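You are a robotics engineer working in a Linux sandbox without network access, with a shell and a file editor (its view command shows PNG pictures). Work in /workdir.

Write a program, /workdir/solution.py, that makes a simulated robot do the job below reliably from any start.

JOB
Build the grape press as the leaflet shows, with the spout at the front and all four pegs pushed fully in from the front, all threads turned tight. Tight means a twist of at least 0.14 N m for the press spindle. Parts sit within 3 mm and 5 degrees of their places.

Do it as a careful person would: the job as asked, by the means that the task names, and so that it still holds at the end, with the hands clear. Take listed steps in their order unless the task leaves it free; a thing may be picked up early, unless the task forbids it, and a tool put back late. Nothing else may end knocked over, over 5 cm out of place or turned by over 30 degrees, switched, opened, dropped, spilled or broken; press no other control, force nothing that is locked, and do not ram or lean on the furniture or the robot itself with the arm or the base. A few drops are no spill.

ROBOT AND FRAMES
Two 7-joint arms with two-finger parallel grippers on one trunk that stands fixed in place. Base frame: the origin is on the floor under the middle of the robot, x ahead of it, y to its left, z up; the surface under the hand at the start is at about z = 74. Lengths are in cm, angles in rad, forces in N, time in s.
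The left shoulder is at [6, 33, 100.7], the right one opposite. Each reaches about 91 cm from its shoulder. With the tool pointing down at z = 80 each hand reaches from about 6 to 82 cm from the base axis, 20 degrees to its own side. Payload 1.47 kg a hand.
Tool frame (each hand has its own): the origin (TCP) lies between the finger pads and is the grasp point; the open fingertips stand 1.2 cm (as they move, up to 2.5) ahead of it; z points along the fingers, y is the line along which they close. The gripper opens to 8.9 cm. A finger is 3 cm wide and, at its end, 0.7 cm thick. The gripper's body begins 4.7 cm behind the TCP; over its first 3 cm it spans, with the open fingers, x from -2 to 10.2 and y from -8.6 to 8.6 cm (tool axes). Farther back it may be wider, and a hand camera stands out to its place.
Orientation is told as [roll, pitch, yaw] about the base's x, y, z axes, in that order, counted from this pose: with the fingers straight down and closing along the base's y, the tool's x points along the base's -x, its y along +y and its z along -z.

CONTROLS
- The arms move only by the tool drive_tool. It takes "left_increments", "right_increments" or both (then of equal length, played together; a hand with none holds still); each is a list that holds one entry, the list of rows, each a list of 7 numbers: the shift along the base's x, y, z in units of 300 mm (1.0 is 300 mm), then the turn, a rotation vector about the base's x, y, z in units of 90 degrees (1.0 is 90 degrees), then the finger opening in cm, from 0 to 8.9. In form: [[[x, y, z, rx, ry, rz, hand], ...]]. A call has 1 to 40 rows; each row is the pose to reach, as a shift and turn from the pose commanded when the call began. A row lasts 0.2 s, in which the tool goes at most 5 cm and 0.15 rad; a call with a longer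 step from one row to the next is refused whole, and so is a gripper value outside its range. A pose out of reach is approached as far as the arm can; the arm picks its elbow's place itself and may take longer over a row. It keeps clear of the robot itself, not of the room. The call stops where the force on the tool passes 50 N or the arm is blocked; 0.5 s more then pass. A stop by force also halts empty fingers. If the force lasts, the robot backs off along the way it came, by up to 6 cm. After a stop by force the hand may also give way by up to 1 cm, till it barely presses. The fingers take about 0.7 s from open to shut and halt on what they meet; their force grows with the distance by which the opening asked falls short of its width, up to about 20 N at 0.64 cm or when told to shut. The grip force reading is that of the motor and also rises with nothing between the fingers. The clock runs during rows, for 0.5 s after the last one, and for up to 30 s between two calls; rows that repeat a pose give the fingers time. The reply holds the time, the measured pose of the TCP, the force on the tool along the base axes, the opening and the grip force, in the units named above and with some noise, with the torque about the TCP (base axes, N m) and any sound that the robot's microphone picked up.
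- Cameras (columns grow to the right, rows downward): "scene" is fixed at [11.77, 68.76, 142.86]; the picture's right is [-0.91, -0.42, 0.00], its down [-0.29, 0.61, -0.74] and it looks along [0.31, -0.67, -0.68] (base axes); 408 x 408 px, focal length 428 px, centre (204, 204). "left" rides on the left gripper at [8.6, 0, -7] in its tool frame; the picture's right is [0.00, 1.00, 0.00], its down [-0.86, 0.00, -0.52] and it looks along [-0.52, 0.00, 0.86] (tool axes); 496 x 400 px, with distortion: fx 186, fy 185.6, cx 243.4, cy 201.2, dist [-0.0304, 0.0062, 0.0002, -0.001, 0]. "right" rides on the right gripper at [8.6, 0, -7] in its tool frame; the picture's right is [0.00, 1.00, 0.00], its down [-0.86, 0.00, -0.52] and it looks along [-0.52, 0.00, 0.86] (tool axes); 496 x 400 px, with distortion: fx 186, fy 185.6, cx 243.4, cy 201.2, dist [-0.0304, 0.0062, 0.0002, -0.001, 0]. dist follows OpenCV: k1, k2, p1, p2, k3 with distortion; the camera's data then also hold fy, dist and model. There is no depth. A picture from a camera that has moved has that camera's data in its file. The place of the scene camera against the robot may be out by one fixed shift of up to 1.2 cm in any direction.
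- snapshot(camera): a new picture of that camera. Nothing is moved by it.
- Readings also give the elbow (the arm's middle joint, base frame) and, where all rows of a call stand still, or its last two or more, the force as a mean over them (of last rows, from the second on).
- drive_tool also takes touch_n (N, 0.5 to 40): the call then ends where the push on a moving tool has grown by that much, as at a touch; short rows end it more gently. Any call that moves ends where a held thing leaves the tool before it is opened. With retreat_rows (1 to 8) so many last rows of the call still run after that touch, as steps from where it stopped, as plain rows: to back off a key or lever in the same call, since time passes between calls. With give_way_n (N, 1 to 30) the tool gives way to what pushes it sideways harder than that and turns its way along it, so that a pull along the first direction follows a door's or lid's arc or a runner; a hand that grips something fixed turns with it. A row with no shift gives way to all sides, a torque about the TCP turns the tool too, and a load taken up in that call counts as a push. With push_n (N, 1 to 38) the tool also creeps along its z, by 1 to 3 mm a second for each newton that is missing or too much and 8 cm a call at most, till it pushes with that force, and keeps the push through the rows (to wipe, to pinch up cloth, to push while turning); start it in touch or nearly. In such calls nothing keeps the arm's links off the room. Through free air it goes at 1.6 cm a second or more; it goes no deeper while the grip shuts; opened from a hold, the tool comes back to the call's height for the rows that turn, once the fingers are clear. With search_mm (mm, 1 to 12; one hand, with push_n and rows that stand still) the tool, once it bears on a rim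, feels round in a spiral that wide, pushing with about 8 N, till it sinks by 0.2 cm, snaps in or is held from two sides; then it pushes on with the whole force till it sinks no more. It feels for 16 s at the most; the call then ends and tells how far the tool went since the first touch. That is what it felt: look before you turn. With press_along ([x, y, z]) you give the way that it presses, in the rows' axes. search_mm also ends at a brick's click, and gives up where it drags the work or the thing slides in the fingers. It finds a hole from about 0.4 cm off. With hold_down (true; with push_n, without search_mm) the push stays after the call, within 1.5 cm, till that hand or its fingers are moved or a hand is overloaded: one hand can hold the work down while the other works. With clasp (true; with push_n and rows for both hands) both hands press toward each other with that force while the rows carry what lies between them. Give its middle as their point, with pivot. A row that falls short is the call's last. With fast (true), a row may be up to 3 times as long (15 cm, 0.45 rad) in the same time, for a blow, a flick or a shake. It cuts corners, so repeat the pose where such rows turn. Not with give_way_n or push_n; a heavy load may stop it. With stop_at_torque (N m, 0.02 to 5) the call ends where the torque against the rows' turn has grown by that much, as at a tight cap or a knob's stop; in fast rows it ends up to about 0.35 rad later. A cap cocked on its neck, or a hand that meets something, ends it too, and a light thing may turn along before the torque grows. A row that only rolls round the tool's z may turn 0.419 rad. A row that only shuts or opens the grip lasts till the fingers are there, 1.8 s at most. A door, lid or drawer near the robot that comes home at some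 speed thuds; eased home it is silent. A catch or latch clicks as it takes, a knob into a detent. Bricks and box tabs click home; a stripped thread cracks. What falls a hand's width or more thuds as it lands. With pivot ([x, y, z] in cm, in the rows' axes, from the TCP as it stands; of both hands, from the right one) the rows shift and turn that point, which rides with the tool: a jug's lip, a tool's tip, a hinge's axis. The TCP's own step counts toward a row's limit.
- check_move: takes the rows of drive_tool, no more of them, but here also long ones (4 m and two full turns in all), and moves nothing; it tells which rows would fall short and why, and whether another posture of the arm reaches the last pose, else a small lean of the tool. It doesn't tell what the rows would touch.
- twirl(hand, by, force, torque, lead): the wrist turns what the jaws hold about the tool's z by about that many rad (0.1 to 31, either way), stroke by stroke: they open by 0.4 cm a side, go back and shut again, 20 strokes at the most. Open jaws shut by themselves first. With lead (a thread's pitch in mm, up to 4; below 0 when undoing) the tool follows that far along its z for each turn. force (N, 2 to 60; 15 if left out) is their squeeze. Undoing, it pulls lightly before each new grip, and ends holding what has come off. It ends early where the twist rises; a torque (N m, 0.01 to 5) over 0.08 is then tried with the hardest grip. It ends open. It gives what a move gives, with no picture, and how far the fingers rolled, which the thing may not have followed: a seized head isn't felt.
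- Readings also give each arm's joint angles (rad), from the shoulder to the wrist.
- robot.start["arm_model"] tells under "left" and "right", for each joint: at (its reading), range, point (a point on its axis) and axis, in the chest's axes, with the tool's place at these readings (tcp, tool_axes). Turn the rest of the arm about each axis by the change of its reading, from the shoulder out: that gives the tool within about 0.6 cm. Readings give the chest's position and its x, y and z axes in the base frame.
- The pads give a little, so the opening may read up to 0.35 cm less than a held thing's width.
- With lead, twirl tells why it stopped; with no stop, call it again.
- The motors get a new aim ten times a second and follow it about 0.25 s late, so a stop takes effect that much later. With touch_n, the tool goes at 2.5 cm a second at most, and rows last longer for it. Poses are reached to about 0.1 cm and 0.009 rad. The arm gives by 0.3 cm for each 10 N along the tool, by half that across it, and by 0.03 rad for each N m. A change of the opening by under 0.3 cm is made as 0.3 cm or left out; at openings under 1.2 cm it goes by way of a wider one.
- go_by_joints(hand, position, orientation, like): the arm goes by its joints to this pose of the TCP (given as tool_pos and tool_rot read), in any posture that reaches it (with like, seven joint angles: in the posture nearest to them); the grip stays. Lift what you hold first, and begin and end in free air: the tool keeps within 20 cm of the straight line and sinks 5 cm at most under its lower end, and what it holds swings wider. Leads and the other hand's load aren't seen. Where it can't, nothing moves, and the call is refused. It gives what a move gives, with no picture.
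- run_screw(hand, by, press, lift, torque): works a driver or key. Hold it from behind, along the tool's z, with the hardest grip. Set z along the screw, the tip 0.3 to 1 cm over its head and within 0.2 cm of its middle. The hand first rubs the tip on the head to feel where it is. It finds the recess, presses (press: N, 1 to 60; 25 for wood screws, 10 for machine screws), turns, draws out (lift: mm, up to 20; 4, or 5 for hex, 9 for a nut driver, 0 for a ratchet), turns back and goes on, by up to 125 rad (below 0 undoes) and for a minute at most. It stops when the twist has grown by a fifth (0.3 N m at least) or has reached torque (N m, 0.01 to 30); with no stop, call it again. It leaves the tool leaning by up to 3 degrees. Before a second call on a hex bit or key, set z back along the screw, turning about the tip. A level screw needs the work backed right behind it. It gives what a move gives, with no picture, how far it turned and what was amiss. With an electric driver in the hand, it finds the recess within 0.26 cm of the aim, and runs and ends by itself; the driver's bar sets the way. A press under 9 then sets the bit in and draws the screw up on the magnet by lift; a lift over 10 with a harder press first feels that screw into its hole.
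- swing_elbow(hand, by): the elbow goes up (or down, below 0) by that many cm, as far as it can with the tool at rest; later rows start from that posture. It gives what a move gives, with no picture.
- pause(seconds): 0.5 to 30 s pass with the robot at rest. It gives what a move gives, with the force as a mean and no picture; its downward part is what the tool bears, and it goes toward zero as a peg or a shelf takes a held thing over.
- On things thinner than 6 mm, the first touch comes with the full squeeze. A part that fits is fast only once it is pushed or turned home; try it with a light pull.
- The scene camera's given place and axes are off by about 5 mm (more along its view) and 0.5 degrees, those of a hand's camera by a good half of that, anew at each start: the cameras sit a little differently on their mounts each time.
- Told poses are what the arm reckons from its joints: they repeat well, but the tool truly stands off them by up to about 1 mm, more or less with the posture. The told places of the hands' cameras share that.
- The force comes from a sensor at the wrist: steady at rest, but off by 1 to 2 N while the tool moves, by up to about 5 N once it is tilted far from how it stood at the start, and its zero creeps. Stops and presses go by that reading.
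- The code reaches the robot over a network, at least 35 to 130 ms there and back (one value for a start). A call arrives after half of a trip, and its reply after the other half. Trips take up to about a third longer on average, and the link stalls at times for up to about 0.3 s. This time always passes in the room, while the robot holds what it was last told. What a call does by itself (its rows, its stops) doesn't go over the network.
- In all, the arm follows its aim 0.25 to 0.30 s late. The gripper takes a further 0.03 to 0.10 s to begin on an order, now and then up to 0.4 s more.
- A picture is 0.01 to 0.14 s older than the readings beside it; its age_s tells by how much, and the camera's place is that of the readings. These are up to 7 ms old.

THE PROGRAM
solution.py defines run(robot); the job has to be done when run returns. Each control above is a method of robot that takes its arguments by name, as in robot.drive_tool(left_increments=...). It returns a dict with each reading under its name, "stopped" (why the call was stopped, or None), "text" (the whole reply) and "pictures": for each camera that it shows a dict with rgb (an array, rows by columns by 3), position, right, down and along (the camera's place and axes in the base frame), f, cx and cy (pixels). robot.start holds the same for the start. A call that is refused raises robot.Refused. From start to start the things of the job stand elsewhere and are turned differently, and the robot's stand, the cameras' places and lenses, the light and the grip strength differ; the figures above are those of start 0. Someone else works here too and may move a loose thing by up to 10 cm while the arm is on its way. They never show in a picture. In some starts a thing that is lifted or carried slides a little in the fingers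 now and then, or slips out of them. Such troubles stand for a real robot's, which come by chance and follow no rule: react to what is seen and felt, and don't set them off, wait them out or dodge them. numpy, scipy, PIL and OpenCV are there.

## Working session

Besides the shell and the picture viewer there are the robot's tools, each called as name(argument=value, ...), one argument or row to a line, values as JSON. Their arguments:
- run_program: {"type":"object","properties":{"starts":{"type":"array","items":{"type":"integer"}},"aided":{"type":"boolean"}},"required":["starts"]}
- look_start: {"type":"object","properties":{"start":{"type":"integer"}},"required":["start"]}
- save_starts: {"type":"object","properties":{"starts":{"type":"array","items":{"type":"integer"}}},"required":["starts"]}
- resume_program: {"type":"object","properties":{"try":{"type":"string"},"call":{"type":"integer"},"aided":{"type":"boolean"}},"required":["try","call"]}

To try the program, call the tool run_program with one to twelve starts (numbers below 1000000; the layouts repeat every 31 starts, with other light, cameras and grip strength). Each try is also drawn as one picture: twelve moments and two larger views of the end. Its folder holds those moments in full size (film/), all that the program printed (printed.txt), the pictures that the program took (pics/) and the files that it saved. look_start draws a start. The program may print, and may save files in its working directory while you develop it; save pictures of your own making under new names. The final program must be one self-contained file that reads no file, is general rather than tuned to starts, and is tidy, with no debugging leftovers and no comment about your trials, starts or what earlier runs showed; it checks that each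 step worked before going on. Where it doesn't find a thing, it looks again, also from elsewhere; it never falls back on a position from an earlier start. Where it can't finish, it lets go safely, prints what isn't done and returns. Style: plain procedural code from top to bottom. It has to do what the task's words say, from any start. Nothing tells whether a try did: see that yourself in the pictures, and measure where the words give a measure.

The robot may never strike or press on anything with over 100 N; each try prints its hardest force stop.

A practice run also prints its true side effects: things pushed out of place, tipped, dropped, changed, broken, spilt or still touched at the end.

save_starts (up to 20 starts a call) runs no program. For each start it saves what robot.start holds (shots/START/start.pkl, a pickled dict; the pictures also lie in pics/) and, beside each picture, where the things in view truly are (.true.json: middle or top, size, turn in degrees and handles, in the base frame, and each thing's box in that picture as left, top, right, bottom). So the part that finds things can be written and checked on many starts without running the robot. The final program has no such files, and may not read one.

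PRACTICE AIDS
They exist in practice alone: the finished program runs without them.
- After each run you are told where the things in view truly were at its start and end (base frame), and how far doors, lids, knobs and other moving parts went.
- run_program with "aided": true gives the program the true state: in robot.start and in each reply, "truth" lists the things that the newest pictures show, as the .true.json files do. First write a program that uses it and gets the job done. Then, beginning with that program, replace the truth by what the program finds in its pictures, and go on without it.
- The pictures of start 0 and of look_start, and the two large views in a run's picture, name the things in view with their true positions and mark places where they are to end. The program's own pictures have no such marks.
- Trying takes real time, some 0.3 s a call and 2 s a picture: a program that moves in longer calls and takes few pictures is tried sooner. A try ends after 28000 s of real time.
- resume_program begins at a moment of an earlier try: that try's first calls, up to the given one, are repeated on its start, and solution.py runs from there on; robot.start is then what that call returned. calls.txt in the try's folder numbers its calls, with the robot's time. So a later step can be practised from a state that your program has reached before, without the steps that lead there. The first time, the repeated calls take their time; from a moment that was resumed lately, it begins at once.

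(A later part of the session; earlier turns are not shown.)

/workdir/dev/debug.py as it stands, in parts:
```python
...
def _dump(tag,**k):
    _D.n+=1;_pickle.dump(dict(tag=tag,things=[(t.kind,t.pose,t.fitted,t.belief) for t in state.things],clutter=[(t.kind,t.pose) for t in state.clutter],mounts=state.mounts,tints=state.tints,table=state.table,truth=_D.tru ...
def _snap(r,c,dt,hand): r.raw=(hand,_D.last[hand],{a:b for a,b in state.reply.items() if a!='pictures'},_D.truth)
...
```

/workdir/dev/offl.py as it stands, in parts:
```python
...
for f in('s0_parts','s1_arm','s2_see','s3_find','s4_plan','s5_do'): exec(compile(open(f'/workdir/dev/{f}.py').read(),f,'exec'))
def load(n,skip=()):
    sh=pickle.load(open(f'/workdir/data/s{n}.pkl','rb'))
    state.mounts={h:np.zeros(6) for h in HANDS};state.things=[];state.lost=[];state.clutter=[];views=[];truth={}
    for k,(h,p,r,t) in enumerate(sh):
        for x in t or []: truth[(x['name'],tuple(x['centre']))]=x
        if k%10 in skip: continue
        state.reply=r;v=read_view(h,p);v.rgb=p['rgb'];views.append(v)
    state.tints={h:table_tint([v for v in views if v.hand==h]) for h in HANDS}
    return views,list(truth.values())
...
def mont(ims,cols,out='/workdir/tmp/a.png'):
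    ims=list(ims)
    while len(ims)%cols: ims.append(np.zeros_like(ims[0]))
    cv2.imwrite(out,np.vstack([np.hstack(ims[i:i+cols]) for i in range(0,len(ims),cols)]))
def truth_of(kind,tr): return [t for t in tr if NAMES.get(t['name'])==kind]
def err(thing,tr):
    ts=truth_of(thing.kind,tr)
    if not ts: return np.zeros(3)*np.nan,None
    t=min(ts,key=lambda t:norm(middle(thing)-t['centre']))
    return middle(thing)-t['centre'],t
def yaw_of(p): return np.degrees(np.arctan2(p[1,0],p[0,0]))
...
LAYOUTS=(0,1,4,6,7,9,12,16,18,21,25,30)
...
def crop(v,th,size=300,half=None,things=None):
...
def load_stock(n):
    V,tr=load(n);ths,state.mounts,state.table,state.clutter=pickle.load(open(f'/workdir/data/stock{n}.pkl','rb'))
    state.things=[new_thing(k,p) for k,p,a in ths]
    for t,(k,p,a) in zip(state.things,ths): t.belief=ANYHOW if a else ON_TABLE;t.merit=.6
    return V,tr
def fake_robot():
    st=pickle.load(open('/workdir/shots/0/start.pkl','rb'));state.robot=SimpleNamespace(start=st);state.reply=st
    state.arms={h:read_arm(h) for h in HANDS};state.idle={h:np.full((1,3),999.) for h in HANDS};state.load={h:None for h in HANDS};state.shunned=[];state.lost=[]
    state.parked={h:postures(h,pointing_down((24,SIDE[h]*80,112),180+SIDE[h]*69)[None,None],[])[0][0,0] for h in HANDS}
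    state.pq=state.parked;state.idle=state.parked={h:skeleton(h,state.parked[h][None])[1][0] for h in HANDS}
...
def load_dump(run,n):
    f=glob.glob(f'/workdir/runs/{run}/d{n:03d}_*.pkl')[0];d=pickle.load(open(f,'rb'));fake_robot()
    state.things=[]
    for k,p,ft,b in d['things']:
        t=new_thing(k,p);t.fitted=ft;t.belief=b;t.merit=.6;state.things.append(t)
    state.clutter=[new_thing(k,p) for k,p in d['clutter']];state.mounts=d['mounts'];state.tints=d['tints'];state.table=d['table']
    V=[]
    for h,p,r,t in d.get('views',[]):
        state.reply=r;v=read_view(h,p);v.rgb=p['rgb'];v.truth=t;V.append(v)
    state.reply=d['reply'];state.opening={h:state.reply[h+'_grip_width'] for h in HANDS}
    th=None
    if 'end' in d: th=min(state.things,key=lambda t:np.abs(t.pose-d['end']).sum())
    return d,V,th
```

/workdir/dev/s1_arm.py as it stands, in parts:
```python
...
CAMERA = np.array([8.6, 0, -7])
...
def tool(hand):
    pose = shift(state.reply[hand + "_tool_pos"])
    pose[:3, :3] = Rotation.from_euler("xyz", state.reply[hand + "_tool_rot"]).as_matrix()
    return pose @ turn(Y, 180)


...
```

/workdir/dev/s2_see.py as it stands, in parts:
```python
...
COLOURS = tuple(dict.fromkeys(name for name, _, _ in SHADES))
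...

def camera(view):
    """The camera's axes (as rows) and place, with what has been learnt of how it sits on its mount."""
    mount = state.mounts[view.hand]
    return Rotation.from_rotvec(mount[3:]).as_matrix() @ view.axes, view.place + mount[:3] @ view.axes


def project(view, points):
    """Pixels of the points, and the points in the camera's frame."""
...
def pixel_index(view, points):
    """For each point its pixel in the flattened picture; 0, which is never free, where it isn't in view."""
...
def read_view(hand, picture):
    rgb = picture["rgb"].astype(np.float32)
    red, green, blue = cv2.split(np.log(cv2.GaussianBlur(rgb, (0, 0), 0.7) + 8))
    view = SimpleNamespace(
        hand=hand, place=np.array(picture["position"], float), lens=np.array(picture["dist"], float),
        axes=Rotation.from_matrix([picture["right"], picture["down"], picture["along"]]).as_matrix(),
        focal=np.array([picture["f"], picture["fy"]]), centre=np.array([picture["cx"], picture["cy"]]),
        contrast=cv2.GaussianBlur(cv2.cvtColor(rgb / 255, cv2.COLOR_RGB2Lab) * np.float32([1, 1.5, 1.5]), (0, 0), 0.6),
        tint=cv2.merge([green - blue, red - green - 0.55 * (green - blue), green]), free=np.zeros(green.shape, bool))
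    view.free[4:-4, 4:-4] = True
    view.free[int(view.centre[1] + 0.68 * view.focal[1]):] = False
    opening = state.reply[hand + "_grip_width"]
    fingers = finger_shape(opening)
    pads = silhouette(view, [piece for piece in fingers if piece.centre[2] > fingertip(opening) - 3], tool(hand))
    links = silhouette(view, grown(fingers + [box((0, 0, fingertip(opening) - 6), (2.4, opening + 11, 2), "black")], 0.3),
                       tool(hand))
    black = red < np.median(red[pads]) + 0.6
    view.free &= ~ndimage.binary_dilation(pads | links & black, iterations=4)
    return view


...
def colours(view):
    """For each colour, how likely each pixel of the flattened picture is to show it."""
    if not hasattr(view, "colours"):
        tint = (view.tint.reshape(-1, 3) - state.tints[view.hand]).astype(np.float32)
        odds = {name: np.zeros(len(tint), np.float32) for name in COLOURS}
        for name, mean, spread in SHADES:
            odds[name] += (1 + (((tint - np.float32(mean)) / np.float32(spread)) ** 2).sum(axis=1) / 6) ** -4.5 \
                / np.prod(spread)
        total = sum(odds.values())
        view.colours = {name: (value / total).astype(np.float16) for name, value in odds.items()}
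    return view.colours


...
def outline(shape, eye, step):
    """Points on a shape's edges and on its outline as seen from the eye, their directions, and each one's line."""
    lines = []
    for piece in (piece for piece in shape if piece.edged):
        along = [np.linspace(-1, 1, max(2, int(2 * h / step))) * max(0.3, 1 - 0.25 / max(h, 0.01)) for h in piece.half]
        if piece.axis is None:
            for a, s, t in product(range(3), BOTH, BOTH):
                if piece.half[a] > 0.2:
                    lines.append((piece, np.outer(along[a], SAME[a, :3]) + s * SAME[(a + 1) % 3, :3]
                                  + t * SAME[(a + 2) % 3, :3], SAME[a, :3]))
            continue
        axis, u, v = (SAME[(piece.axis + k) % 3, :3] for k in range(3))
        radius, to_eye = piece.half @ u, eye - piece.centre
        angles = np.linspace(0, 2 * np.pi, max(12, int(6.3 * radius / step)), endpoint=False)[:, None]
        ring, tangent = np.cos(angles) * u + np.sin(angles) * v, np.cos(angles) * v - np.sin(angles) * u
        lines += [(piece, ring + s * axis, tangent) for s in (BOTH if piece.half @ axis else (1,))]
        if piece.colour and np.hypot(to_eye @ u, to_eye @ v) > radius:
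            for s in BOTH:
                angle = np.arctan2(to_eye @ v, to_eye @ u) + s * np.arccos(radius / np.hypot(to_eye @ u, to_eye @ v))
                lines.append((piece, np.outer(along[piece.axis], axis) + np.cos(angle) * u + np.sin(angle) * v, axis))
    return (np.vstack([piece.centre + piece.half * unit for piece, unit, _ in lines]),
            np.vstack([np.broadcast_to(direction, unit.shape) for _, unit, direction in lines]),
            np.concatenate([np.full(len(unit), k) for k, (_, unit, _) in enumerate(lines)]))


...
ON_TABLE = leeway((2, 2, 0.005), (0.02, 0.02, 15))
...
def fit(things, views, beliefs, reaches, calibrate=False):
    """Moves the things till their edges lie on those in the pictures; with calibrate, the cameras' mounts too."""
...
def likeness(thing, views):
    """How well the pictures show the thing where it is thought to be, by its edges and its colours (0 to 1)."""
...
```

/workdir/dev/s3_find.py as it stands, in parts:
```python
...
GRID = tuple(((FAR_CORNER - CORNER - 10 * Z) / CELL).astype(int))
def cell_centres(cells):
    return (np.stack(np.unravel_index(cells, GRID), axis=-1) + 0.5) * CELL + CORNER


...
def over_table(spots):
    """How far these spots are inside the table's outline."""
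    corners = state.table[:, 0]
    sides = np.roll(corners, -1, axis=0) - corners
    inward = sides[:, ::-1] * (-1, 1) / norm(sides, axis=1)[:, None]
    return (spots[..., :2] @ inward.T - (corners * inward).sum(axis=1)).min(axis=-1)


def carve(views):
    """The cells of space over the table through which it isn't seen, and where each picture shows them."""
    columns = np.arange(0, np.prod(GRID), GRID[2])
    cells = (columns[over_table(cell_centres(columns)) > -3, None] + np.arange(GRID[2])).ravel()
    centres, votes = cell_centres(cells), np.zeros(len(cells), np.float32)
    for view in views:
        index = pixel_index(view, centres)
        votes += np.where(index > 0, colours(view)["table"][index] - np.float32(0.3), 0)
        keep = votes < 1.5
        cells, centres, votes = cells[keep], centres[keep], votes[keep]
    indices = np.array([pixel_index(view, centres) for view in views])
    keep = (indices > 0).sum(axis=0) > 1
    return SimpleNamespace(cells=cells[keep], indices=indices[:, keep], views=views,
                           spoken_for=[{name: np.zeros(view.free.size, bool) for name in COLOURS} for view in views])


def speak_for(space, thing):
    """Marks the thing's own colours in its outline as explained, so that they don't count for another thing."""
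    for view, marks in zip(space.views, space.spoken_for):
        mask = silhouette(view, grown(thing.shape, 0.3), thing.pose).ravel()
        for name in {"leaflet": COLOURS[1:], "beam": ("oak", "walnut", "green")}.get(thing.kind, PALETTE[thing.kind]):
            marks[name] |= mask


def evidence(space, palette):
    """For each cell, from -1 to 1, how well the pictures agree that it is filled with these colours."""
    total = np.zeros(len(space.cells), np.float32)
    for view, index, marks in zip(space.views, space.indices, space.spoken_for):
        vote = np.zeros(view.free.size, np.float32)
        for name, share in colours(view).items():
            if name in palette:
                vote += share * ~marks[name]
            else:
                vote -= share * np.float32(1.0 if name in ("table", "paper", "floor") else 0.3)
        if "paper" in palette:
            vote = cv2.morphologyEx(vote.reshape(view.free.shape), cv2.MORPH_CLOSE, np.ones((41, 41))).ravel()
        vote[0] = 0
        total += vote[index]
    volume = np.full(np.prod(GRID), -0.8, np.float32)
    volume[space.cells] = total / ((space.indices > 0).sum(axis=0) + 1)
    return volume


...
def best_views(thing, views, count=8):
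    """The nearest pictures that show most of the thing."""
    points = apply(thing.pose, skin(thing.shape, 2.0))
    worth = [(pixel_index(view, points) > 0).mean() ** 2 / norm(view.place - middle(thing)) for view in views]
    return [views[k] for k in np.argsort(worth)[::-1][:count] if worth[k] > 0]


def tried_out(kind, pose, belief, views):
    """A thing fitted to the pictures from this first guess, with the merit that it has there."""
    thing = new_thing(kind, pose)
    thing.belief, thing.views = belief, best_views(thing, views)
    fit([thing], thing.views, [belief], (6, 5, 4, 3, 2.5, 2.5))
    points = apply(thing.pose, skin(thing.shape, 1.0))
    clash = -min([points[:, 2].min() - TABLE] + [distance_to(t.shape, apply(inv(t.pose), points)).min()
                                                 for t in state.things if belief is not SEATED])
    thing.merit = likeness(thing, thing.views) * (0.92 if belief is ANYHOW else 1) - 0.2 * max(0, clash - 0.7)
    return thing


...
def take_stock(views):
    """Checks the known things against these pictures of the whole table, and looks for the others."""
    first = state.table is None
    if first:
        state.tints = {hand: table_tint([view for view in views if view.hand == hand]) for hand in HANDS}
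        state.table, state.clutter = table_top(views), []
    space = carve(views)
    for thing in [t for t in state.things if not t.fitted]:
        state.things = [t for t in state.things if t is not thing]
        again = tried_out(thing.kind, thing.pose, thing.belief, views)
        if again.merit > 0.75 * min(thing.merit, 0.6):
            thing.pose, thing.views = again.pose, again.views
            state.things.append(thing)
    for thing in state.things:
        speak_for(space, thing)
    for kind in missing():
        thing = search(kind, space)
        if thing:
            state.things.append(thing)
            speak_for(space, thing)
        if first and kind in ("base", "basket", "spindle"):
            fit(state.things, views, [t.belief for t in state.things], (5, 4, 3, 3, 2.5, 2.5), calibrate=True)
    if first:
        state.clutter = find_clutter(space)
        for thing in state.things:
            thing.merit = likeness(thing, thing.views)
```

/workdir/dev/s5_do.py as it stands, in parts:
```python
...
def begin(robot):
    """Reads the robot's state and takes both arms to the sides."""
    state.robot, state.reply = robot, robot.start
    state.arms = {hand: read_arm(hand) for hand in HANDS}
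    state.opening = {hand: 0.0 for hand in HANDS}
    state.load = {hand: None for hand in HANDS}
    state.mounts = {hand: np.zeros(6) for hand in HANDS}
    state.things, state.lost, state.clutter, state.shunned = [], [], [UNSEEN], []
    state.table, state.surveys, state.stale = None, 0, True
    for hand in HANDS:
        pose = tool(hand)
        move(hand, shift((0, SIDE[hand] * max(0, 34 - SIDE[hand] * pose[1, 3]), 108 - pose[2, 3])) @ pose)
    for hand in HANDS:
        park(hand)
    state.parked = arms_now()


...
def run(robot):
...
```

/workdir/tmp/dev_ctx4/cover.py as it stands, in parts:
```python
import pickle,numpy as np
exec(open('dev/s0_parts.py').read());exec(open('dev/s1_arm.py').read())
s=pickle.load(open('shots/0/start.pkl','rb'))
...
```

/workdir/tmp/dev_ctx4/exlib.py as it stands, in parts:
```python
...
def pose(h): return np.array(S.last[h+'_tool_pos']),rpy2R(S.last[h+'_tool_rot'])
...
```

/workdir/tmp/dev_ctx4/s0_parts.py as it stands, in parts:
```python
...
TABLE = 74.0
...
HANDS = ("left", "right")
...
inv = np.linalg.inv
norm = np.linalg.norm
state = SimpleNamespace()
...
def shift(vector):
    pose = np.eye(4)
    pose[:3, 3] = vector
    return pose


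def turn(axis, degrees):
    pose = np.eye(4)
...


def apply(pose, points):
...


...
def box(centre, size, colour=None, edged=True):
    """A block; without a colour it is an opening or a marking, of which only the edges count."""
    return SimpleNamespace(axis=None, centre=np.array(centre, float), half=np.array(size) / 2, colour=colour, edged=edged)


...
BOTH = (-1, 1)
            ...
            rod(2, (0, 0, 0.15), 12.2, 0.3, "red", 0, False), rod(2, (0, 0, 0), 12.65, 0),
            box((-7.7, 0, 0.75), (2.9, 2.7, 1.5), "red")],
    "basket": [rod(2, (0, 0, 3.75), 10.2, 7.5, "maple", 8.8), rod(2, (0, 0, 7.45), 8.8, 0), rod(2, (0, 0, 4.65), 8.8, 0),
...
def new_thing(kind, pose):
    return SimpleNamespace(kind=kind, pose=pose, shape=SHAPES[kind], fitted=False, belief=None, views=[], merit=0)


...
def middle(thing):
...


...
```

```bash
cd /workdir; cat > tmp/b2.py <<'E'
exec(open('/workdir/dev/offl.py').read())
for n in map(int,sys.argv[1:]):
    sh=pickle.load(open(f'/workdir/data/s{n}.pkl','rb'))
    A=[];B=[]
    for h,p,r,t in sh:
        state.reply=r;T=tool(h);A.append(np.c_[T[:3,:3],np.eye(3)]);B.append(np.array(p['position'])-T[:3,3])
    x=np.linalg.lstsq(np.vstack(A),np.concatenate(B),rcond=None)[0]
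    out=f'{n} shift {x[3:]}'
    for mode in (0,1,2):
        V,tr=load_stock(n)
        if mode:
            for v,(h,p,r,t) in zip(V,sh):
                state.reply=r;T=tool(h);v.place=apply(T,CAMERA)[0]
                if mode==2: v.axes=np.array([[0,1,0],[-.8572,0,-.515],[-.515,0,.8572]])@T[:3,:3].T
        fit(state.things,V,[t.belief for t in state.things],(4,3,3,2.5,2.5,2.5),calibrate=True)
        E=np.array([err(t,tr)[0] for t in state.things if t.belief is ON_TABLE and t.kind in('pan','basket','plate','block','beam','post','post holder','peg holder')])
        b=state.things[0].pose[:2,3]
        out+=f' | m{mode} {np.nanmedian(E,axis=0)[:2]} base {b-np.round(b)} lk {np.mean([likeness(t,best_views(t,V)) for t in state.things[:6]]):.3f}'
    print(out,flush=True)
E
cat dev/par.sh; time dev/par.sh tmp/b2.py 0 1 4 6 7 9 12 16 18 21 25 30
```

```text
#!/bin/bash
# par.sh script args... : splits args over two processes
export OMP_NUM_THREADS=1 OPENBLAS_NUM_THREADS=1
s=$1; shift; a=("$@"); h=$(( (${#a[@]}+1)/2 ))
python3 $s "${a[@]:0:$h}" > /workdir/tmp/o1.txt 2>&1 &
python3 $s "${a[@]:$h}" > /workdir/tmp/o2.txt 2>&1; wait; cat /workdir/tmp/o1.txt /workdir/tmp/o2.txt
0 shift [ 0.1   0.05 -0.07] | m0 [0.09 0.1 ] base [0.07 0.09] lk 0.701 | m1 [-0.02  0.05] base [-0.03  0.04] lk 0.698 | m2 [-0.01 -0.  ] base [-0.02  0.  ] lk 0.696
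1 shift [ 0.02 -0.1  -0.05] | m0 [-0.02 -0.14] base [-0.02 -0.16] lk 0.668 | m1 [-0.04 -0.04] base [-0.04 -0.05] lk 0.669 | m2 [-0.02 -0.03] base [-0.01 -0.04] lk 0.667
4 shift [ 0.01 -0.09 -0.08] | m0 [-0.02 -0.2 ] base [-0.03 -0.19] lk 0.680 | m1 [-0.02 -0.1 ] base [-0.03 -0.08] lk 0.676 | m2 [-0.  0.] base [-0.02 -0.01] lk 0.674
6 shift [-0.09  0.01 -0.06] | m0 [-0.11  0.01] base [-0.09 -0.04] lk 0.670 | m1 [-0.03  0.01] base [ 0.   -0.04] lk 0.668 | m2 [-0.02  0.  ] base [-0.   -0.06] lk 0.660
7 shift [-0.07 -0.07  0.02] | m0 [-0.08 -0.1 ] base [-0.06 -0.11] lk 0.676 | m1 [-0.02 -0.05] base [ 0.01 -0.04] lk 0.678 | m2 [ 0.02 -0.  ] base [ 0.03 -0.01] lk 0.680
9 shift [-0.01 -0.08 -0.03] | m0 [-0.01 -0.01] base [-0.   -0.01] lk 0.708 | m1 [0.   0.08] base [-0.    0.06] lk 0.707 | m2 [-0.02  0.01] base [-0.02  0.02] lk 0.707
12 shift [ 0.   -0.1  -0.05] | m0 [ 0.01 -0.08] base [-0.01 -0.07] lk 0.666 | m1 [0.01 0.04] base [0.   0.03] lk 0.664 | m2 [0.04 0.  ] base [ 0.03 -0.  ] lk 0.675
16 shift [-0.06 -0.06  0.02] | m0 [-0.12 -0.01] base [-0.14  0.01] lk 0.715 | m1 [-0.05  0.06] base [-0.09  0.08] lk 0.715 | m2 [-0.05  0.05] base [-0.08  0.07] lk 0.711
18 shift [-0.12 -0.03 -0.01] | m0 [-0.17 -0.06] base [-0.17 -0.06] lk 0.672 | m1 [-0.05 -0.04] base [-0.06 -0.04] lk 0.673 | m2 [-0.01 -0.08] base [-0.01 -0.07] lk 0.670
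21 shift [ 0.04  0.1  -0.01] | m0 [0.11 0.1 ] base [0.08 0.07] lk 0.699 | m1 [0.07 0.  ] base [ 0.02 -0.01] lk 0.692 | m2 [0.04 0.01] base [ 0.   -0.01] lk 0.686
25 shift [ 0.08 -0.06 -0.07] | m0 [ 0.09 -0.1 ] base [ 0.08 -0.09] lk 0.681 | m1 [-0.02 -0.04] base [ 0.01 -0.02] lk 0.685 | m2 [-0.   -0.05] base [ 0.03 -0.05] lk 0.676
30 shift [-0.07 -0.09 -0.03] | m0 [-0.13 -0.12] base [-0.11 -0.11] lk 0.672 | m1 [-0.05 -0.04] base [-0.05 -0.04] lk 0.672 | m2 [-0.04 -0.02] base [-0.03 -0.03] lk 0.666
real	2m3.438s
user	3m58.846s
sys	0m0.717s
```

```bash
cd /workdir; cat > tmp/b3.py <<'E'
exec(open('/workdir/dev/offl.py').read())
L=[]
for n in range(31):
    st=pickle.load(open(f'/workdir/shots/{n}/start.pkl','rb'));state.reply=st
    for h in HANDS:
        p=st['pictures'][h];T=tool(h)
        R=np.array([p['right'],p['down'],p['along']])@T[:3,:3]
        d=np.degrees(Rotation.from_matrix(R@np.array([[0,1,0],[-.8572,0,-.515],[-.515,0,.8572]]).T).as_rotvec())
        L.append([*apply(inv(T),np.array(p['position']))[0],*d,p['f'],p['cx'],p['cy']])
L=np.array(L);print(L.mean(0),L.std(0),L.min(0),L.max(0),sep='\n')
for n in LAYOUTS:
    ths,m,_,_=pickle.load(open(f'/workdir/data/stock{n}.pkl','rb'));print(n,*[np.r_[m[h][:3],np.degrees(m[h][3:])] for h in HANDS])
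E
python3 tmp/b3.py; cat dev/t2.py; cat dev/t5.py; cat dev/lg.sh
```

```text
[  8.64  -0.02  -6.98   0.14  -0.01  -0.01 186.   243.4  201.2 ]
[0.08 0.07 0.04 0.05 0.06 0.06 0.   0.   0.  ]
[  8.49  -0.13  -7.05  -0.02  -0.13  -0.17 186.   243.4  201.2 ]
[  8.81   0.14  -6.77   0.28   0.13   0.13 186.   243.4  201.2 ]
0 [ 0.28  0.06  0.08 -0.19  0.06 -0.13] [-0.17 -0.04 -0.39  0.06  0.13 -0.28]
1 [ 0.02 -0.22  0.48  0.31  0.05  0.16] [-0.02  0.13 -0.42  0.27  0.09 -0.13]
4 [ 0.4   0.11 -0.06  0.32  0.1   0.  ] [ 0.63  0.22 -0.39  0.23 -0.04 -0.38]
6 [ 0.24  0.02 -0.73 -0.14  0.12 -0.03] [-0.09  0.06  0.07  0.11 -0.    0.1 ]
7 [-0.28  0.15 -0.02 -0.28 -0.04  0.4 ] [ 0.14 -0.3  -0.63 -0.15  0.14  0.1 ]
9 [-0.05 -0.04 -0.04 -0.05 -0.25  0.18] [ 0.08  0.21 -0.01  0.04  0.05  0.05]
12 [-0.11  0.15 -0.1   0.12 -0.02 -0.05] [ 0.11 -0.19  0.18  0.32 -0.08  0.15]
16 [ 0.16  0.08  0.66 -0.04  0.21  0.3 ] [-0.15  0.02 -0.46  0.15  0.02  0.34]
18 [-0.12  0.35 -0.5  -0.02 -0.27 -0.24] [-0.14  0.29 -0.06  0.24  0.1   0.06]
21 [ 0.06  0.25  0.14 -0.24 -0.   -0.21] [-0.16  0.13  0.01 -0.2  -0.06  0.15]
25 [ 0.55 -0.36  0.57 -0.4   0.23 -0.08] [-0.12  0.27 -0.26  0.01 -0.03 -0.25]
30 [ 0.27 -0.32 -0.02  0.31  0.07 -0.04] [-0.01 -0.35 -0.09  0.19  0.15 -0.07]
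exec(open('/workdir/dev/offl.py').read())
for n in map(int,sys.argv[1:]):
    V,tr=load(n);t=time.time();state.table=None;take_stock(V)
    o=f'L{n} {time.time()-t:.0f}s missing {missing()} |'
    E=[err(th,tr)[0] for th in state.things if th.kind not in('base','leaflet')];c=np.nanmedian(E,axis=0)*(1,1,0)
    for th in state.things:
        e,tt=err(th,tr);e=norm(e-c+(th.kind=='leaflet')*2.2*X)
        if th.kind=='post holder' and abs(yaw_of(th.pose))>5: o+=' FLIP'
        if e>(.6 if th.kind=='leaflet' else .25) or th.merit<.45 or th.belief is ANYHOW: o+=' %s%s %.2f/%.1f'%(th.kind,'*' if th.belief is ANYHOW else '',th.merit,e)
    print(o,[(c.kind,c.pose[:2,3].round(1)) for c in state.clutter],[(t['name'],t['centre'][:2]) for t in tr if t['name'] not in NAMES],flush=True)
    pickle.dump(([(t.kind,t.pose,t.belief is ANYHOW) for t in state.things],state.mounts,state.table,state.clutter),open(f'/workdir/data/stock{n}.pkl','wb'))
exec(open('/workdir/dev/offl.py').read())
for n in map(int,sys.argv[1:]):
    load_world(n);print('L',n,middle(state.things[0]))
    t=time.time()
    for b in boxed_in(STEPS):
        p=plan_aside(b);print('   BOXED',b.kind,middle(b),p and (p.take.hand,p.place.goal.pose[:2,3],p.cost),'%.0fs'%(time.time()-t))
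        if p: b.pose=p.place.goal.pose@p.place.twin
    for kind in ("pan","basket","plate","block","post","post","peg","peg","beam","peg","peg","spindle"):
        for tries in range(4):
            t=time.time();goals=places(kind);p=plan_step([x for x in state.things if x.kind==kind and not x.fitted],goals)
            if not p: print('  ',kind,'NO PLAN');th=[x for x in state.things if x.kind==kind and not x.fitted][0];th.pose=goals[0].pose;th.fitted=True;break
            done=any(p.place.goal is g for g in goals)
            if not done or p.cost>3 or kind=='spindle': print('  ',kind,'' if done else 'ASIDE %s to %s'%(p.thing.kind,p.place.goal.pose[:2,3]),p.take.hand[0],'%.1f=%.1f+%.1f+%.1f'%(p.cost,p.take.cost,p.place.cost,p.take.grip.cost),tdesc(p.take.chain[1]),'->',tdesc(p.place.chain[1]),'%.0fs'%(time.time()-t), '' if route(p.take.hand,state.pq[p.take.hand],p.take.joints[0],p.take.opening,None,state.things) else 'NO ROUTE',flush=True)
            p.thing.pose=p.place.goal.pose@p.place.twin@(shift(2.2*Z) if done and kind=='peg' else SAME)
            if done: p.thing.fitted=True;break
#!/bin/bash
# lg.sh run [from-pattern] : compact log
sed -e 's/np.float64//g; s/array//g; s/stopped in row \([0-9]*\) ([a-z]* hand): the force on the tool changed by as much as was asked; the */touch@\1/; s/drive_tool //; s/  */ /g' /workdir/runs/$1/log.txt | sed -n "/${2:-.}/,\$p" | cut -c1-${3:-200}
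```

```bash
cd /workdir; cp -r dev tmp/dev_ctx5; python3 - <<'E'
import re
def sub(f,a,b):
    s=open(f).read();assert s.count(a)==1,(f,a,s.count(a));open(f,'w').write(s.replace(a,b))
f='dev/s2_see.py'
sub(f,'''def camera(view):
''','''def camera_on(hand, picture):
    """The pose, in the tool's frame, of the hand's camera that took this picture."""
    pose = shift(picture["position"])
    pose[:3, :3] = Rotation.from_matrix([picture["right"], picture["down"], picture["along"]]).as_matrix().T
    return inv(tool(hand)) @ pose


def camera(view):
''')
sub(f,'''    view = SimpleNamespace(
        hand=hand, place=np.array(picture["position"], float), lens=np.array(picture["dist"], float),
        axes=Rotation.from_matrix([picture["right"], picture["down"], picture["along"]]).as_matrix(),
''','''    pose = tool(hand) @ state.cameras[hand]
    view = SimpleNamespace(
        hand=hand, place=pose[:3, 3], axes=pose[:3, :3].T, lens=np.array(picture["dist"], float),
''')
sub(f,'''        view.colours = {name: (value / total).astype(np.float16) for name, value in odds.items()}
''','''        view.colours, view.tint = {name: (value / total).astype(np.float16) for name, value in odds.items()}, None
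''')
f='dev/s3_find.py'
sub(f,'''    cells = (columns[over_table(cell_centres(columns)) > -3, None] + np.arange(GRID[2])).ravel()
    centres, votes = cell_centres(cells), np.zeros(len(cells), np.float32)
    for view in views:
        index = pixel_index(view, centres)
        votes += np.where(index > 0, colours(view)["table"][index] - np.float32(0.3), 0)
        keep = votes < 1.5
        cells, centres, votes = cells[keep], centres[keep], votes[keep]
    indices = np.array([pixel_index(view, centres) for view in views])
    keep = (indices > 0).sum(axis=0) > 1
    return SimpleNamespace(cells=cells[keep], indices=indices[:, keep], views=views,
                           spoken_for=[{name: np.zeros(view.free.size, bool) for name in COLOURS} for view in views])
''','''    kept = []
    for cells in np.array_split(columns[over_table(cell_centres(columns)) > -3, None] + np.arange(GRID[2]), 40):
        cells = cells.ravel()
        centres, votes = cell_centres(cells), np.zeros(len(cells), np.float32)
        for view in views:
            index = pixel_index(view, centres)
            votes += np.where(index > 0, colours(view)["table"][index] - np.float32(0.3), 0)
            keep = votes < 1.5
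            cells, centres, votes = cells[keep], centres[keep], votes[keep]
        indices = np.array([cells] + [pixel_index(view, centres) for view in views], np.int32)
        kept.append(indices[:, (indices[1:] > 0).sum(axis=0) > 1])
    kept = np.hstack(kept)
    return SimpleNamespace(cells=kept[0], indices=kept[1:], views=views,
                           spoken_for=[np.zeros(view.free.size, np.uint16) for view in views])
''')
sub(f,"marks[name] |= mask","marks[mask] |= 1 << COLOURS.index(name)")
sub(f,"vote += share * ~marks[name]","vote += share * (marks & 1 << COLOURS.index(name) == 0)")
sub(f,'''    thing.belief, thing.views = belief, best_views(thing, views)
    fit([thing], thing.views, [belief], (6, 5, 4, 3, 2.5, 2.5))''','''    thing.belief, views = belief, best_views(thing, views)
    fit([thing], views, [belief], (6, 5, 4, 3, 2.5, 2.5))''')
sub(f,"thing.merit = likeness(thing, thing.views) * (0.92","thing.merit = likeness(thing, views) * (0.92")
sub(f,"thing.pose, thing.views = again.pose, again.views","thing.pose = again.pose")
sub(f,"thing.merit = likeness(thing, thing.views)","thing.merit = likeness(thing, best_views(thing, views))")
sub('dev/s0_parts.py',"belief=None, views=[], merit=0","belief=None, merit=0")
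sub('dev/s5_do.py','''    state.mounts = {hand: np.zeros(6) for hand in HANDS}
''','''    state.cameras = {hand: camera_on(hand, robot.start["pictures"][hand]) for hand in HANDS}
    state.mounts = {hand: np.zeros(6) for hand in HANDS}
''')
f='dev/offl.py'
sub(f,"def load(n,skip=()):\n","""def cams(n):
    st=pickle.load(open(f'/workdir/shots/{n%31}/start.pkl','rb'));state.reply=st;state.cameras={h:camera_on(h,st['pictures'][h]) for h in HANDS}
def load(n,skip=()):
    cams(n)
""")
sub(f,"d=pickle.load(open(f,'rb'));fake_robot()\n","d=pickle.load(open(f,'rb'));cams(int(run.split('start')[1]));fake_robot();state.cameras=d.get('cameras',state.cameras)\n")
sub('dev/debug.py',"mounts=state.mounts,","mounts=state.mounts,cameras=state.cameras,")
sub('dev/t2.py',"    print(o,[","    import resource;o+=' bias %s mem %d'%(c[:2],resource.getrusage(0).ru_maxrss/1024)\n    print(o,[")
E
time dev/par.sh dev/t2.py 0 1 4 6 7 9 12 16 18 21 25 30 | cut -c1-220
```

```text
L0 39s missing [] | bias [-0.01  0.02] mem 411 [('dish', array([86.5, 42.2])), ('jug', array([ 86.1, -65.9]))] [('clay dish', [86.0, 41.0]), ('porch pitcher', [86.0, -67.0])]
L1 42s missing [] | post* 0.58/0.2 peg 0.44/0.1 bias [ 0.   -0.02] mem 549 [('dish', array([81.8, 52.4])), ('jug', array([ 81.6, -56.6]))] [('clay dish', [81.0, 51.0]), ('porch pitcher', [81.0, -57.0])]
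L4 38s missing [] | post 0.43/0.0 bias [-0.01  0.01] mem 549 [('dish', array([86.1, 57.3])), ('jug', array([ 86.8, -50.7]))] [('porch pitcher', [86.0, -52.0])]
L6 41s missing [] | post* 0.49/0.1 post 0.35/0.1 peg 0.44/0.0 bias [0. 0.] mem 549 [('dish', array([85.6, 56.9])), ('jug', array([ 87. , -51.6]))] [('porch pitcher', [86.0, -52.0])]
L7 44s missing [] | bias [0.01 0.01] mem 549 [('dish', array([86.6, 46.9])), ('jug', array([ 86.2, -61. ]))] [('clay dish', [86.0, 46.0]), ('porch pitcher', [86.0, -62.0])]
L9 43s missing [] | post 0.40/0.0 bias [-0.02  0.03] mem 549 [('dish', array([86.5, 47.1])), ('jug', array([ 86.5, -61.8]))] [('clay dish', [86.0, 46.0]), ('porch pitcher', [86.0, -62.0])]
L12 40s missing [] | FLIP post* 0.66/0.2 post* 0.58/0.3 bias [0.02 0.04] mem 397 [('dish', array([91.3, 52.4])), ('jug', array([ 91. , -57.8]))] []
L16 42s missing [] | post* 0.50/0.2 spindle* 0.59/0.1 bias [-0.09  0.06] mem 538 [('dish', array([81.6, 47.3])), ('jug', array([ 81.5, -61.7]))] [('clay dish', [81.0, 46.0]), ('porch pitcher', [81.0, -62.0])]
L18 40s missing [] | post* 0.59/0.2 spindle 0.60/0.3 peg 0.44/0.0 peg 0.43/0.1 bias [-0.02 -0.07] mem 588 [('dish', array([81. , 52.2])), ('jug', array([ 81.9, -57. ]))] [('clay dish', [81.0, 51.0]), ('porch pitcher', [8
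L21 40s missing [] | bias [0.03 0.02] mem 588 [('dish', array([81.5, 42. ])), ('jug', array([ 81.3, -66.4]))] [('clay dish', [81.0, 41.0]), ('porch pitcher', [81.0, -67.0])]
L25 44s missing [] | post* 0.59/0.1 bias [ 0.   -0.02] mem 588 [('dish', array([86.6, 46.9])), ('jug', array([ 86.5, -61.6]))] [('clay dish', [86.0, 46.0]), ('porch pitcher', [86.0, -62.0])]
L30 42s missing [] | FLIP post* 0.59/0.2 spindle* 0.60/0.0 bias [-0.04  0.01] mem 588 [('dish', array([81.2, 52.5])), ('jug', array([ 81.9, -56.7]))] [('clay dish', [81.0, 51.0]), ('porch pitcher', [81.0, -57.0])]
real	4m9.667s
user	8m12.386s
sys	0m1.801s
```

```bash
cd /workdir; cat > dev/sub.py <<'E'
def sub(f,a,b):
    f='/workdir/dev/'+f+'.py';s=open(f).read();assert s.count(a)==1,(f,a,s.count(a));open(f,'w').write(s.replace(a,b))
E
python3 - <<'E'
exec(open('/workdir/dev/sub.py').read())
sub('s2_see','''    rgb = picture["rgb"].astype(np.float32)
''','''    rgb = picture["rgb"][:int(picture["cy"] + 0.7 * picture["fy"])].astype(np.float32)  # the rest shows the hand
''')
sub('s2_see','''    view.free[int(view.centre[1] + 0.68 * view.focal[1]):] = False
''','')
sub('offl',"v.rgb=p['rgb'];views.append","v.rgb=p['rgb'][:len(v.free)];views.append")
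sub('offl',"v.rgb=p['rgb'];v.truth","v.rgb=p['rgb'][:len(v.free)];v.truth")
E
grep -h "pan" runs/024_start*/log.txt | grep -v STOCK | grep -E "fit#" | cut -c1-150; cat > tmp/p1.py <<'E'
exec(open('/workdir/dev/offl.py').read())
ims=[]
for run in ('024_start4','024_start0','024_start5'):
    for f in sorted(glob.glob(f'/workdir/runs/{run}/d*_fit_pan.pkl'))[:2]:
        d,V,th=load_dump(run,int(f.split('/d')[-1][:3]))
        for v in V:
            t2=new_thing('block',th.pose@shift((-7.3,0,-0.2)));ims.append(crop(v,t2,330,4.5,[th]))
mont(ims[:9],3)
E
python3 tmp/p1.py
```

```text
 150 c96    fit#2 pan m0.64 moved [ 0.03 -0.01  0.  ] [-0.  -0.   0.4] err[ 0.13  0.1  -0.  ] t0
 176 c116    fit#6 pan m0.55 moved [ 0.19 -0.15 -0.03] [-1.2 -0.3  1.6] err[ 0.17  0.03 -0.03] t0
 196 c128    fit#7 pan m0.67 moved [-0.25  0.08  0.  ] [-0.  -0.  -0.4] err[-0.02  0.03 -0.  ] t0
 220 c147    fit#11 pan m0.60 moved [-0.02  0.09 -0.08] [-0.8 -0.7  0.1] err[ 0.02 -0.01 -0.08] t0
 164 c101    fit#2 pan m0.48 moved [-0.08  0.07  0.  ] [-0.   0.  -1.1] err[ 0.01 -0.57 -0.  ] t0
 307 c193    fit#5 pan m0.35 moved [-0.07 -0.19 -0.  ] [-0.  -0.  -1.7] err[ 0.05 -0.84 -0.  ] t0
 333 c212    fit#9 pan m0.51 moved [ 0.18 -0.13  0.12] [-1.   1.  -0.3] err[ 0.16 -0.41  0.12] t0
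 207 c127    fit#7 pan m0.60 moved [-0.06 -0.06  0.  ] [ 0.  -0.   0.1] err[ 0.05 -0.08 -0.  ] t0
 231 c145    fit#11 pan m0.57 moved [ 0.18 -0.08  0.09] [ 0.5 -0.1 -0.1] err[ 0.14 -0.11  0.09] t0
 198 c127    fit#7 pan m0.62 moved [-0.13 -0.06  0.  ] [ 0.  -0.  -0.2] err[-0.2  -0.18 -0.  ] t0
 227 c148    fit#11 pan m0.62 moved [ 0.16 -0.05  0.07] [-0.5  0.8 -0.2] err[ 0.08 -0.04  0.06] t0
 179 c103    fit#2 pan m0.65 moved [-0.21  0.09  0.  ] [ 0.  -0.  -0.1] err[-0.15  0.1  -0.  ] t0
 206 c123    fit#6 pan m0.55 moved [ 0.1  -0.07  0.05] [-0.   0.3  1.8] err[-0.15  0.02  0.05] t0
 154 c99    fit#2 pan m0.44 moved [-0.01  0.15 -0.  ] [ 0.  -0.   1.8] err[ 0.08  0.16 -0.  ] t0
 181 c120    fit#6 pan m0.52 moved [ 0.27  0.08 -0.13] [-0.  -0.9 -1.1] err[ 0.15  0.06 -0.14] t0
```

View /workdir/tmp/a.png

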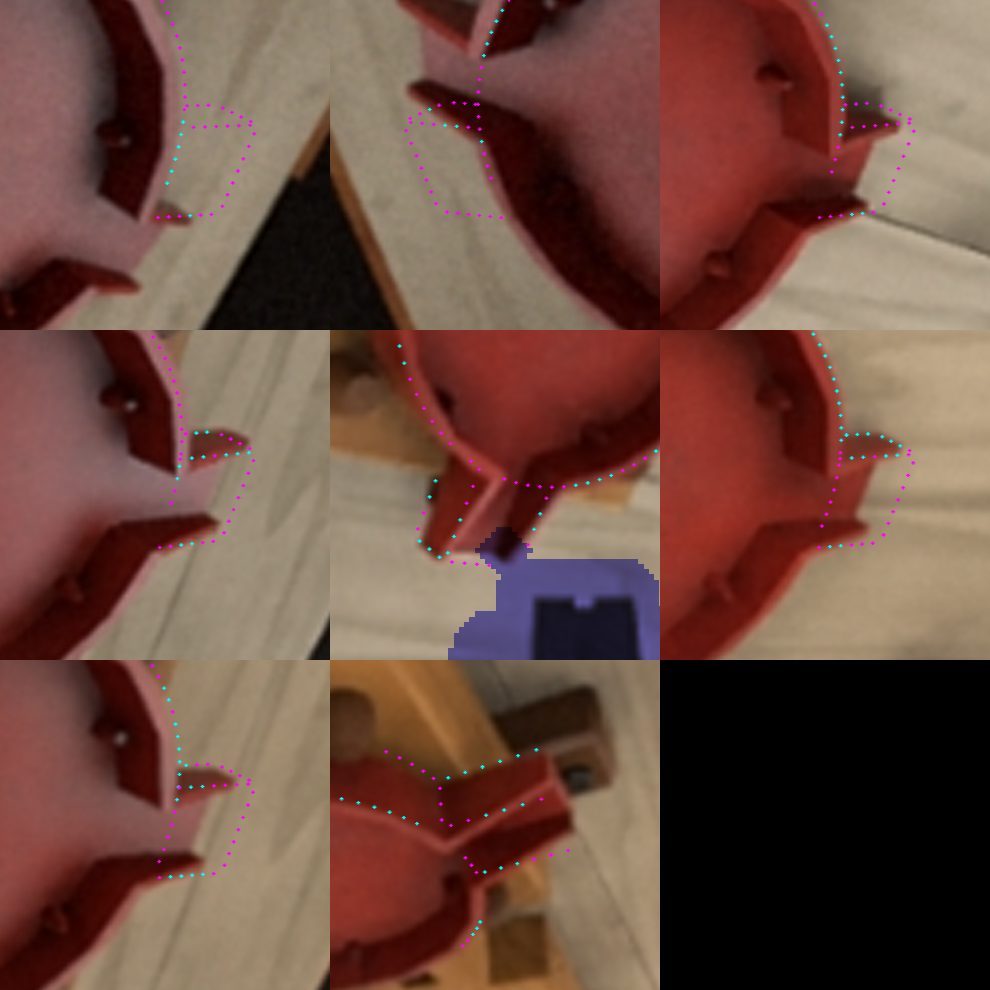

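```bash
cd /workdir; cat > tmp/p2.py <<'E'
exec(open('/workdir/dev/offl.py').read())
ims=[]
def line(im,M,v,pose,a,b,c):
    q=project(v,apply(pose,np.array([a,b],float)))[0]@M[:,:2].T+M[:,2]
    cv2.line(im,tuple((q[0]*16).astype(int).tolist()),tuple((q[1]*16).astype(int).tolist()),c,1,cv2.LINE_AA,4)
for run in ('024_start0','024_start5','024_start7','024_start8','024_start9','024_start2'):
    fs=sorted(glob.glob(f'/workdir/runs/{run}/d*_pan.pkl'))
    for f in [fs[0],fs[-1]]:
        d,V,th=load_dump(run,int(f.split('/d')[-1][:3]))
        v=V[-1]
        # old camera definition for these dumps
        for w,(h,p,r,t) in zip(V,d['views']): w.place=np.array(p['position']);w.axes=Rotation.from_matrix([p['right'],p['down'],p['along']]).as_matrix()
        tt=truth_of('pan',v.truth)[0]
        pose=shift(th.pose[:3,3])@turn(Z,tt['yaw']+90)
        print(run,tt['yaw']+90,yaw_of(th.pose),tt['centre'],middle(th))
        c,l=project(v,apply(pose,np.array([[-7.6,0,.8]])));size=330;r=2.8*v.focal[0]/l[0,2];s=size/2/r
        M=np.float32([[s,0,size/2-s*c[0,0]],[0,s,size/2-s*c[0,1]]])
        im=cv2.warpAffine(v.rgb[:,:,::-1],M,(size,size),flags=cv2.INTER_CUBIC);im=np.clip(im*1.4,0,255).astype(np.uint8)
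        W,L,H=1.3,9.15,1.5
        for s in BOTH:
            for a,b in(((-6.3,s*W,0),(-L,s*W,0)),((-6.3,s*W,H),(-L,s*W,H)),((-L,s*W,0),(-L,s*W,H))): line(im,M,v,pose,a,b,(255,255,0))
        line(im,M,v,pose,(-L,-W,0),(-L,W,0),(255,255,0))
        ims.append(im)
mont(ims,4)
E
python3 tmp/p2.py
```

```text
024_start0 111.0 110.88475948002406 [41.7, -36.9, 75.0] [ 41.83 -36.8   75.  ]
024_start0 3.0 1.560686473955388 [48.8, -12.1, 81.0] [ 48.97 -12.07  80.97]
024_start5 -85.0 -84.5743963337575 [33.9, -15.9, 75.0] [ 33.95 -15.98  75.  ]
024_start5 0.0 -0.27212272872019716 [48.8, 3.0, 81.0] [48.94  2.89 81.09]
024_start7 196.0 -163.7064178940631 [38.6, -27.7, 75.0] [ 38.4  -27.88  75.  ]
024_start7 0.0 -0.25203554509448456 [48.7, -7.1, 81.0] [48.78 -7.14 81.06]
024_start8 253.0 -106.48071455814684 [34.3, -11.8, 75.0] [ 34.15 -11.7   75.  ]
024_start8 2.0 1.8862366442143153 [43.8, 7.9, 81.0] [43.65  7.92 81.05]
024_start9 23.0 24.367046804424835 [40.1, -35.3, 75.0] [ 40.18 -35.14  75.  ]
024_start9 -2.0 -1.1283819980213732 [48.8, -7.0, 81.0] [48.95 -6.94 80.86]
024_start2 -16.0 -16.29372272280303 [32.7, -32.5, 75.0] [ 32.68 -32.47  75.  ]
024_start2 0.0 0.11988954960922929 [43.6, -11.9, 81.0] [ 43.62 -11.91  80.92]
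```

View /workdir/tmp/a.png

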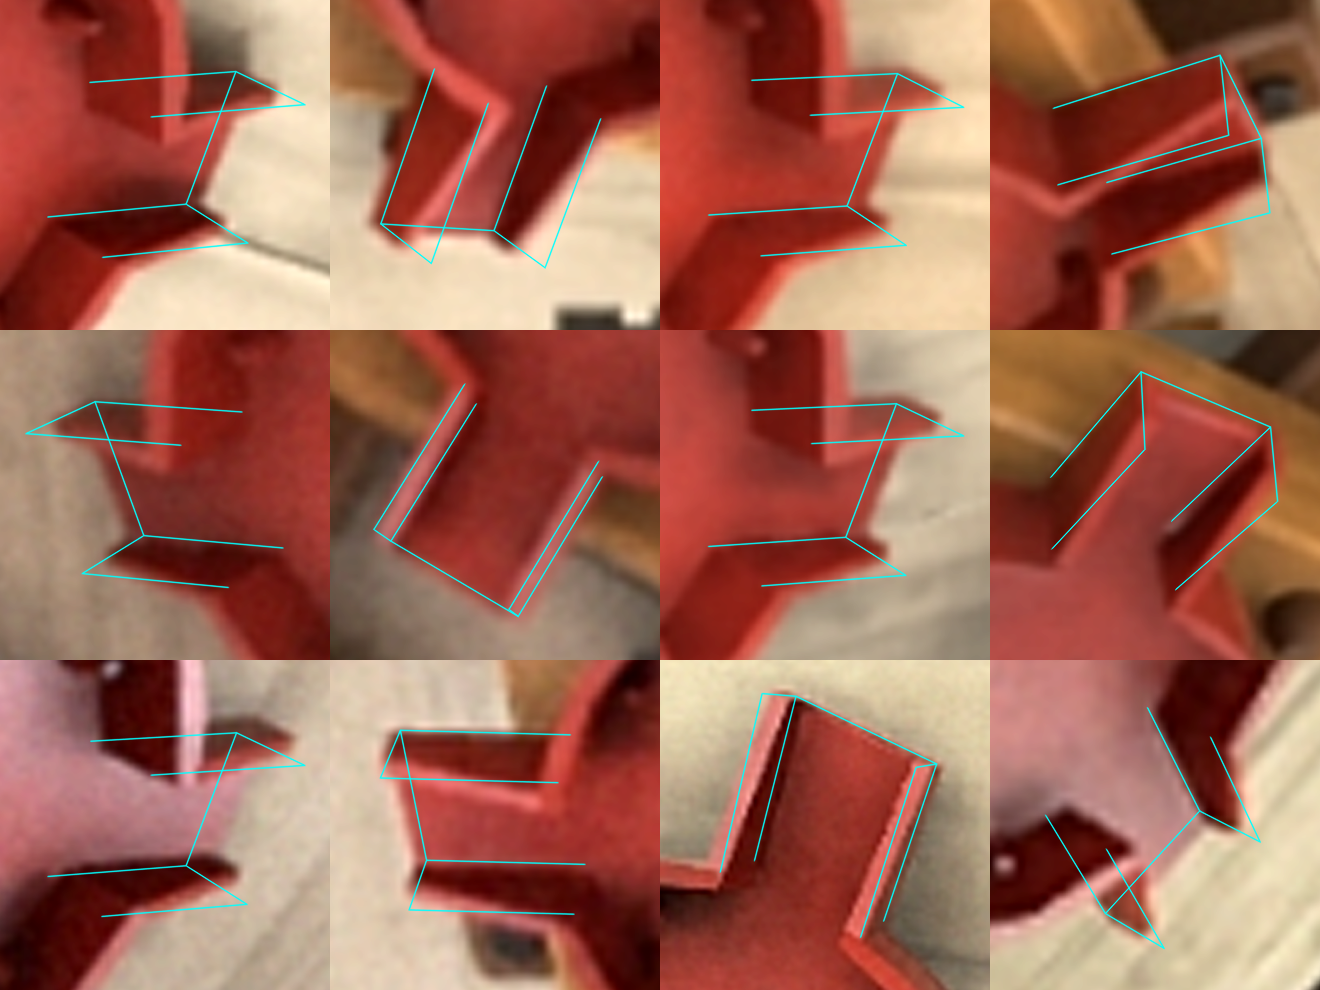

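```bash
cd /workdir; python3 - <<'E'
exec(open('/workdir/dev/sub.py').read())
sub('s0_parts','''    return SimpleNamespace(axis=None, centre=np.array(centre, float), half=np.array(size) / 2, colour=colour, edged=edged)
''','''    return SimpleNamespace(axis=None, slant=None, centre=np.array(centre, float), half=np.array(size) / 2, colour=colour,
                           edged=edged)


def seam(start, end):
    """A single straight edge."""
    piece = box(np.add(start, end) / 2, np.abs(np.subtract(end, start)))
    piece.slant = np.sign(np.subtract(end, start))
    return piece
''')
sub('s0_parts','''            box((-7.7, 0, 0.75), (2.9, 2.7, 1.5), "red")],''','''            box((-7.7, 0, 0.15), (2.9, 2.7, 0.3), "red", False), seam((-9.15, -1.35, 0.15), (-9.15, 1.35, 0.15))]
    + [box((x, s * 1.2, height / 2), (1.4, 0.3, height), "red", False) for s in BOTH for x, height in ((-7.05, 1.4), (-8.45, 0.85))]
    + [seam((-6.5, s * 1.35, high), (-9.15, s * 1.35, low)) for s in BOTH for high, low in ((2.0, 0.9), (0, 0))],''')
sub('s2_see','''        if piece.axis is None:
            for a, s, t in product(range(3), BOTH, BOTH):''','''        if piece.slant is not None:
            lines.append((piece, np.outer(max(along, key=len), piece.slant), piece.slant * piece.half / norm(piece.half)))
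            continue
        if piece.axis is None:
            for a, s, t in product(range(3), BOTH, BOTH):''')
E
cat > tmp/p3.py <<'E'
exec(open('/workdir/dev/offl.py').read())
for a in sys.argv[1:]:
    if a[0]=='r':
        d,V,_=load_dump('024_start'+a[1:],1);tr=[t for v in V for t in v.truth]
        fit(state.things,V,[t.belief for t in state.things],(4,3,2.5,2.5),calibrate=True)
    else: V,tr=load_stock(int(a))
    th=[t for t in state.things if t.kind=='pan'][0];state.things=[t for t in state.things if t is not th]
    tt=truth_of('pan',tr)[0];y=tt['yaw']+90;c=np.array(tt['centre'])*(1,1,0)+TABLE*Z+1.3*turn(Z,y)[:3,0]
    o=[]
    for dy in(-24,-16,-8,0,8,16,24):
        t=tried_out('pan',shift(c)@turn(Z,y+dy),ON_TABLE,V);o.append('%5.1f:%.2f'%((yaw_of(t.pose)-y+180)%360-180,t.merit))
    print(a,*o,flush=True)
E
dev/par.sh tmp/p3.py 0 1 4 6 7 9 12 16 18 21 25 30 r4 r2 r5 r8
```

```text
0 -21.2:0.60 -20.5:0.60  -0.5:0.79  -0.5:0.79  -0.5:0.79  20.0:0.54  20.2:0.54
1 -16.2:0.50 -16.1:0.50   0.1:0.68  -0.0:0.68   0.1:0.68  19.3:0.56  18.2:0.56
4 -17.0:0.51 -16.7:0.51  -0.1:0.71  -0.1:0.69  -0.1:0.69  18.7:0.54  19.6:0.52
6 -20.2:0.49 -20.1:0.49  -0.4:0.69  -0.5:0.69  -0.5:0.69  19.3:0.54  19.6:0.54
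7 -22.2:0.50 -22.1:0.50   0.5:0.75   0.6:0.75   0.6:0.75  22.4:0.53  22.6:0.53
9 -20.3:0.54 -20.3:0.54  -0.3:0.74  -0.2:0.74  -0.3:0.74  19.4:0.57  19.4:0.57
12 -23.5:0.55 -23.5:0.55  -0.2:0.81  -0.1:0.81  -0.1:0.81  22.1:0.56  22.1:0.56
16 -21.7:0.48 -21.5:0.48   0.3:0.69   0.4:0.69   0.4:0.69  21.5:0.50  23.1:0.50
18 -22.5:0.42 -22.2:0.42   0.7:0.63   0.6:0.63   0.6:0.63  22.5:0.44  22.2:0.44
21 -17.6:0.53 -17.7:0.53  -0.3:0.65  -0.3:0.65  -0.2:0.66  19.6:0.51  19.6:0.51
25 -20.8:0.56 -20.7:0.53  -0.2:0.67  -0.2:0.66  -0.2:0.66  16.1:0.52  16.5:0.51
30 -21.4:0.46 -21.5:0.45   0.4:0.69   0.4:0.70   0.4:0.70  23.0:0.46  22.5:0.46
r4 -16.9:0.51 -16.8:0.51  -0.2:0.71  -0.3:0.69  -0.2:0.69  19.2:0.53  20.0:0.51
r2 -18.7:0.49 -15.1:0.51   0.6:0.65   0.6:0.65   0.6:0.64  19.8:0.53  19.8:0.52
r5 -20.6:0.43 -20.7:0.42   0.5:0.68   0.5:0.66   0.6:0.66  19.6:0.47  20.9:0.46
r8 -20.9:0.40 -20.9:0.41   0.4:0.60   0.4:0.61   0.4:0.60  21.8:0.41  21.9:0.41
```

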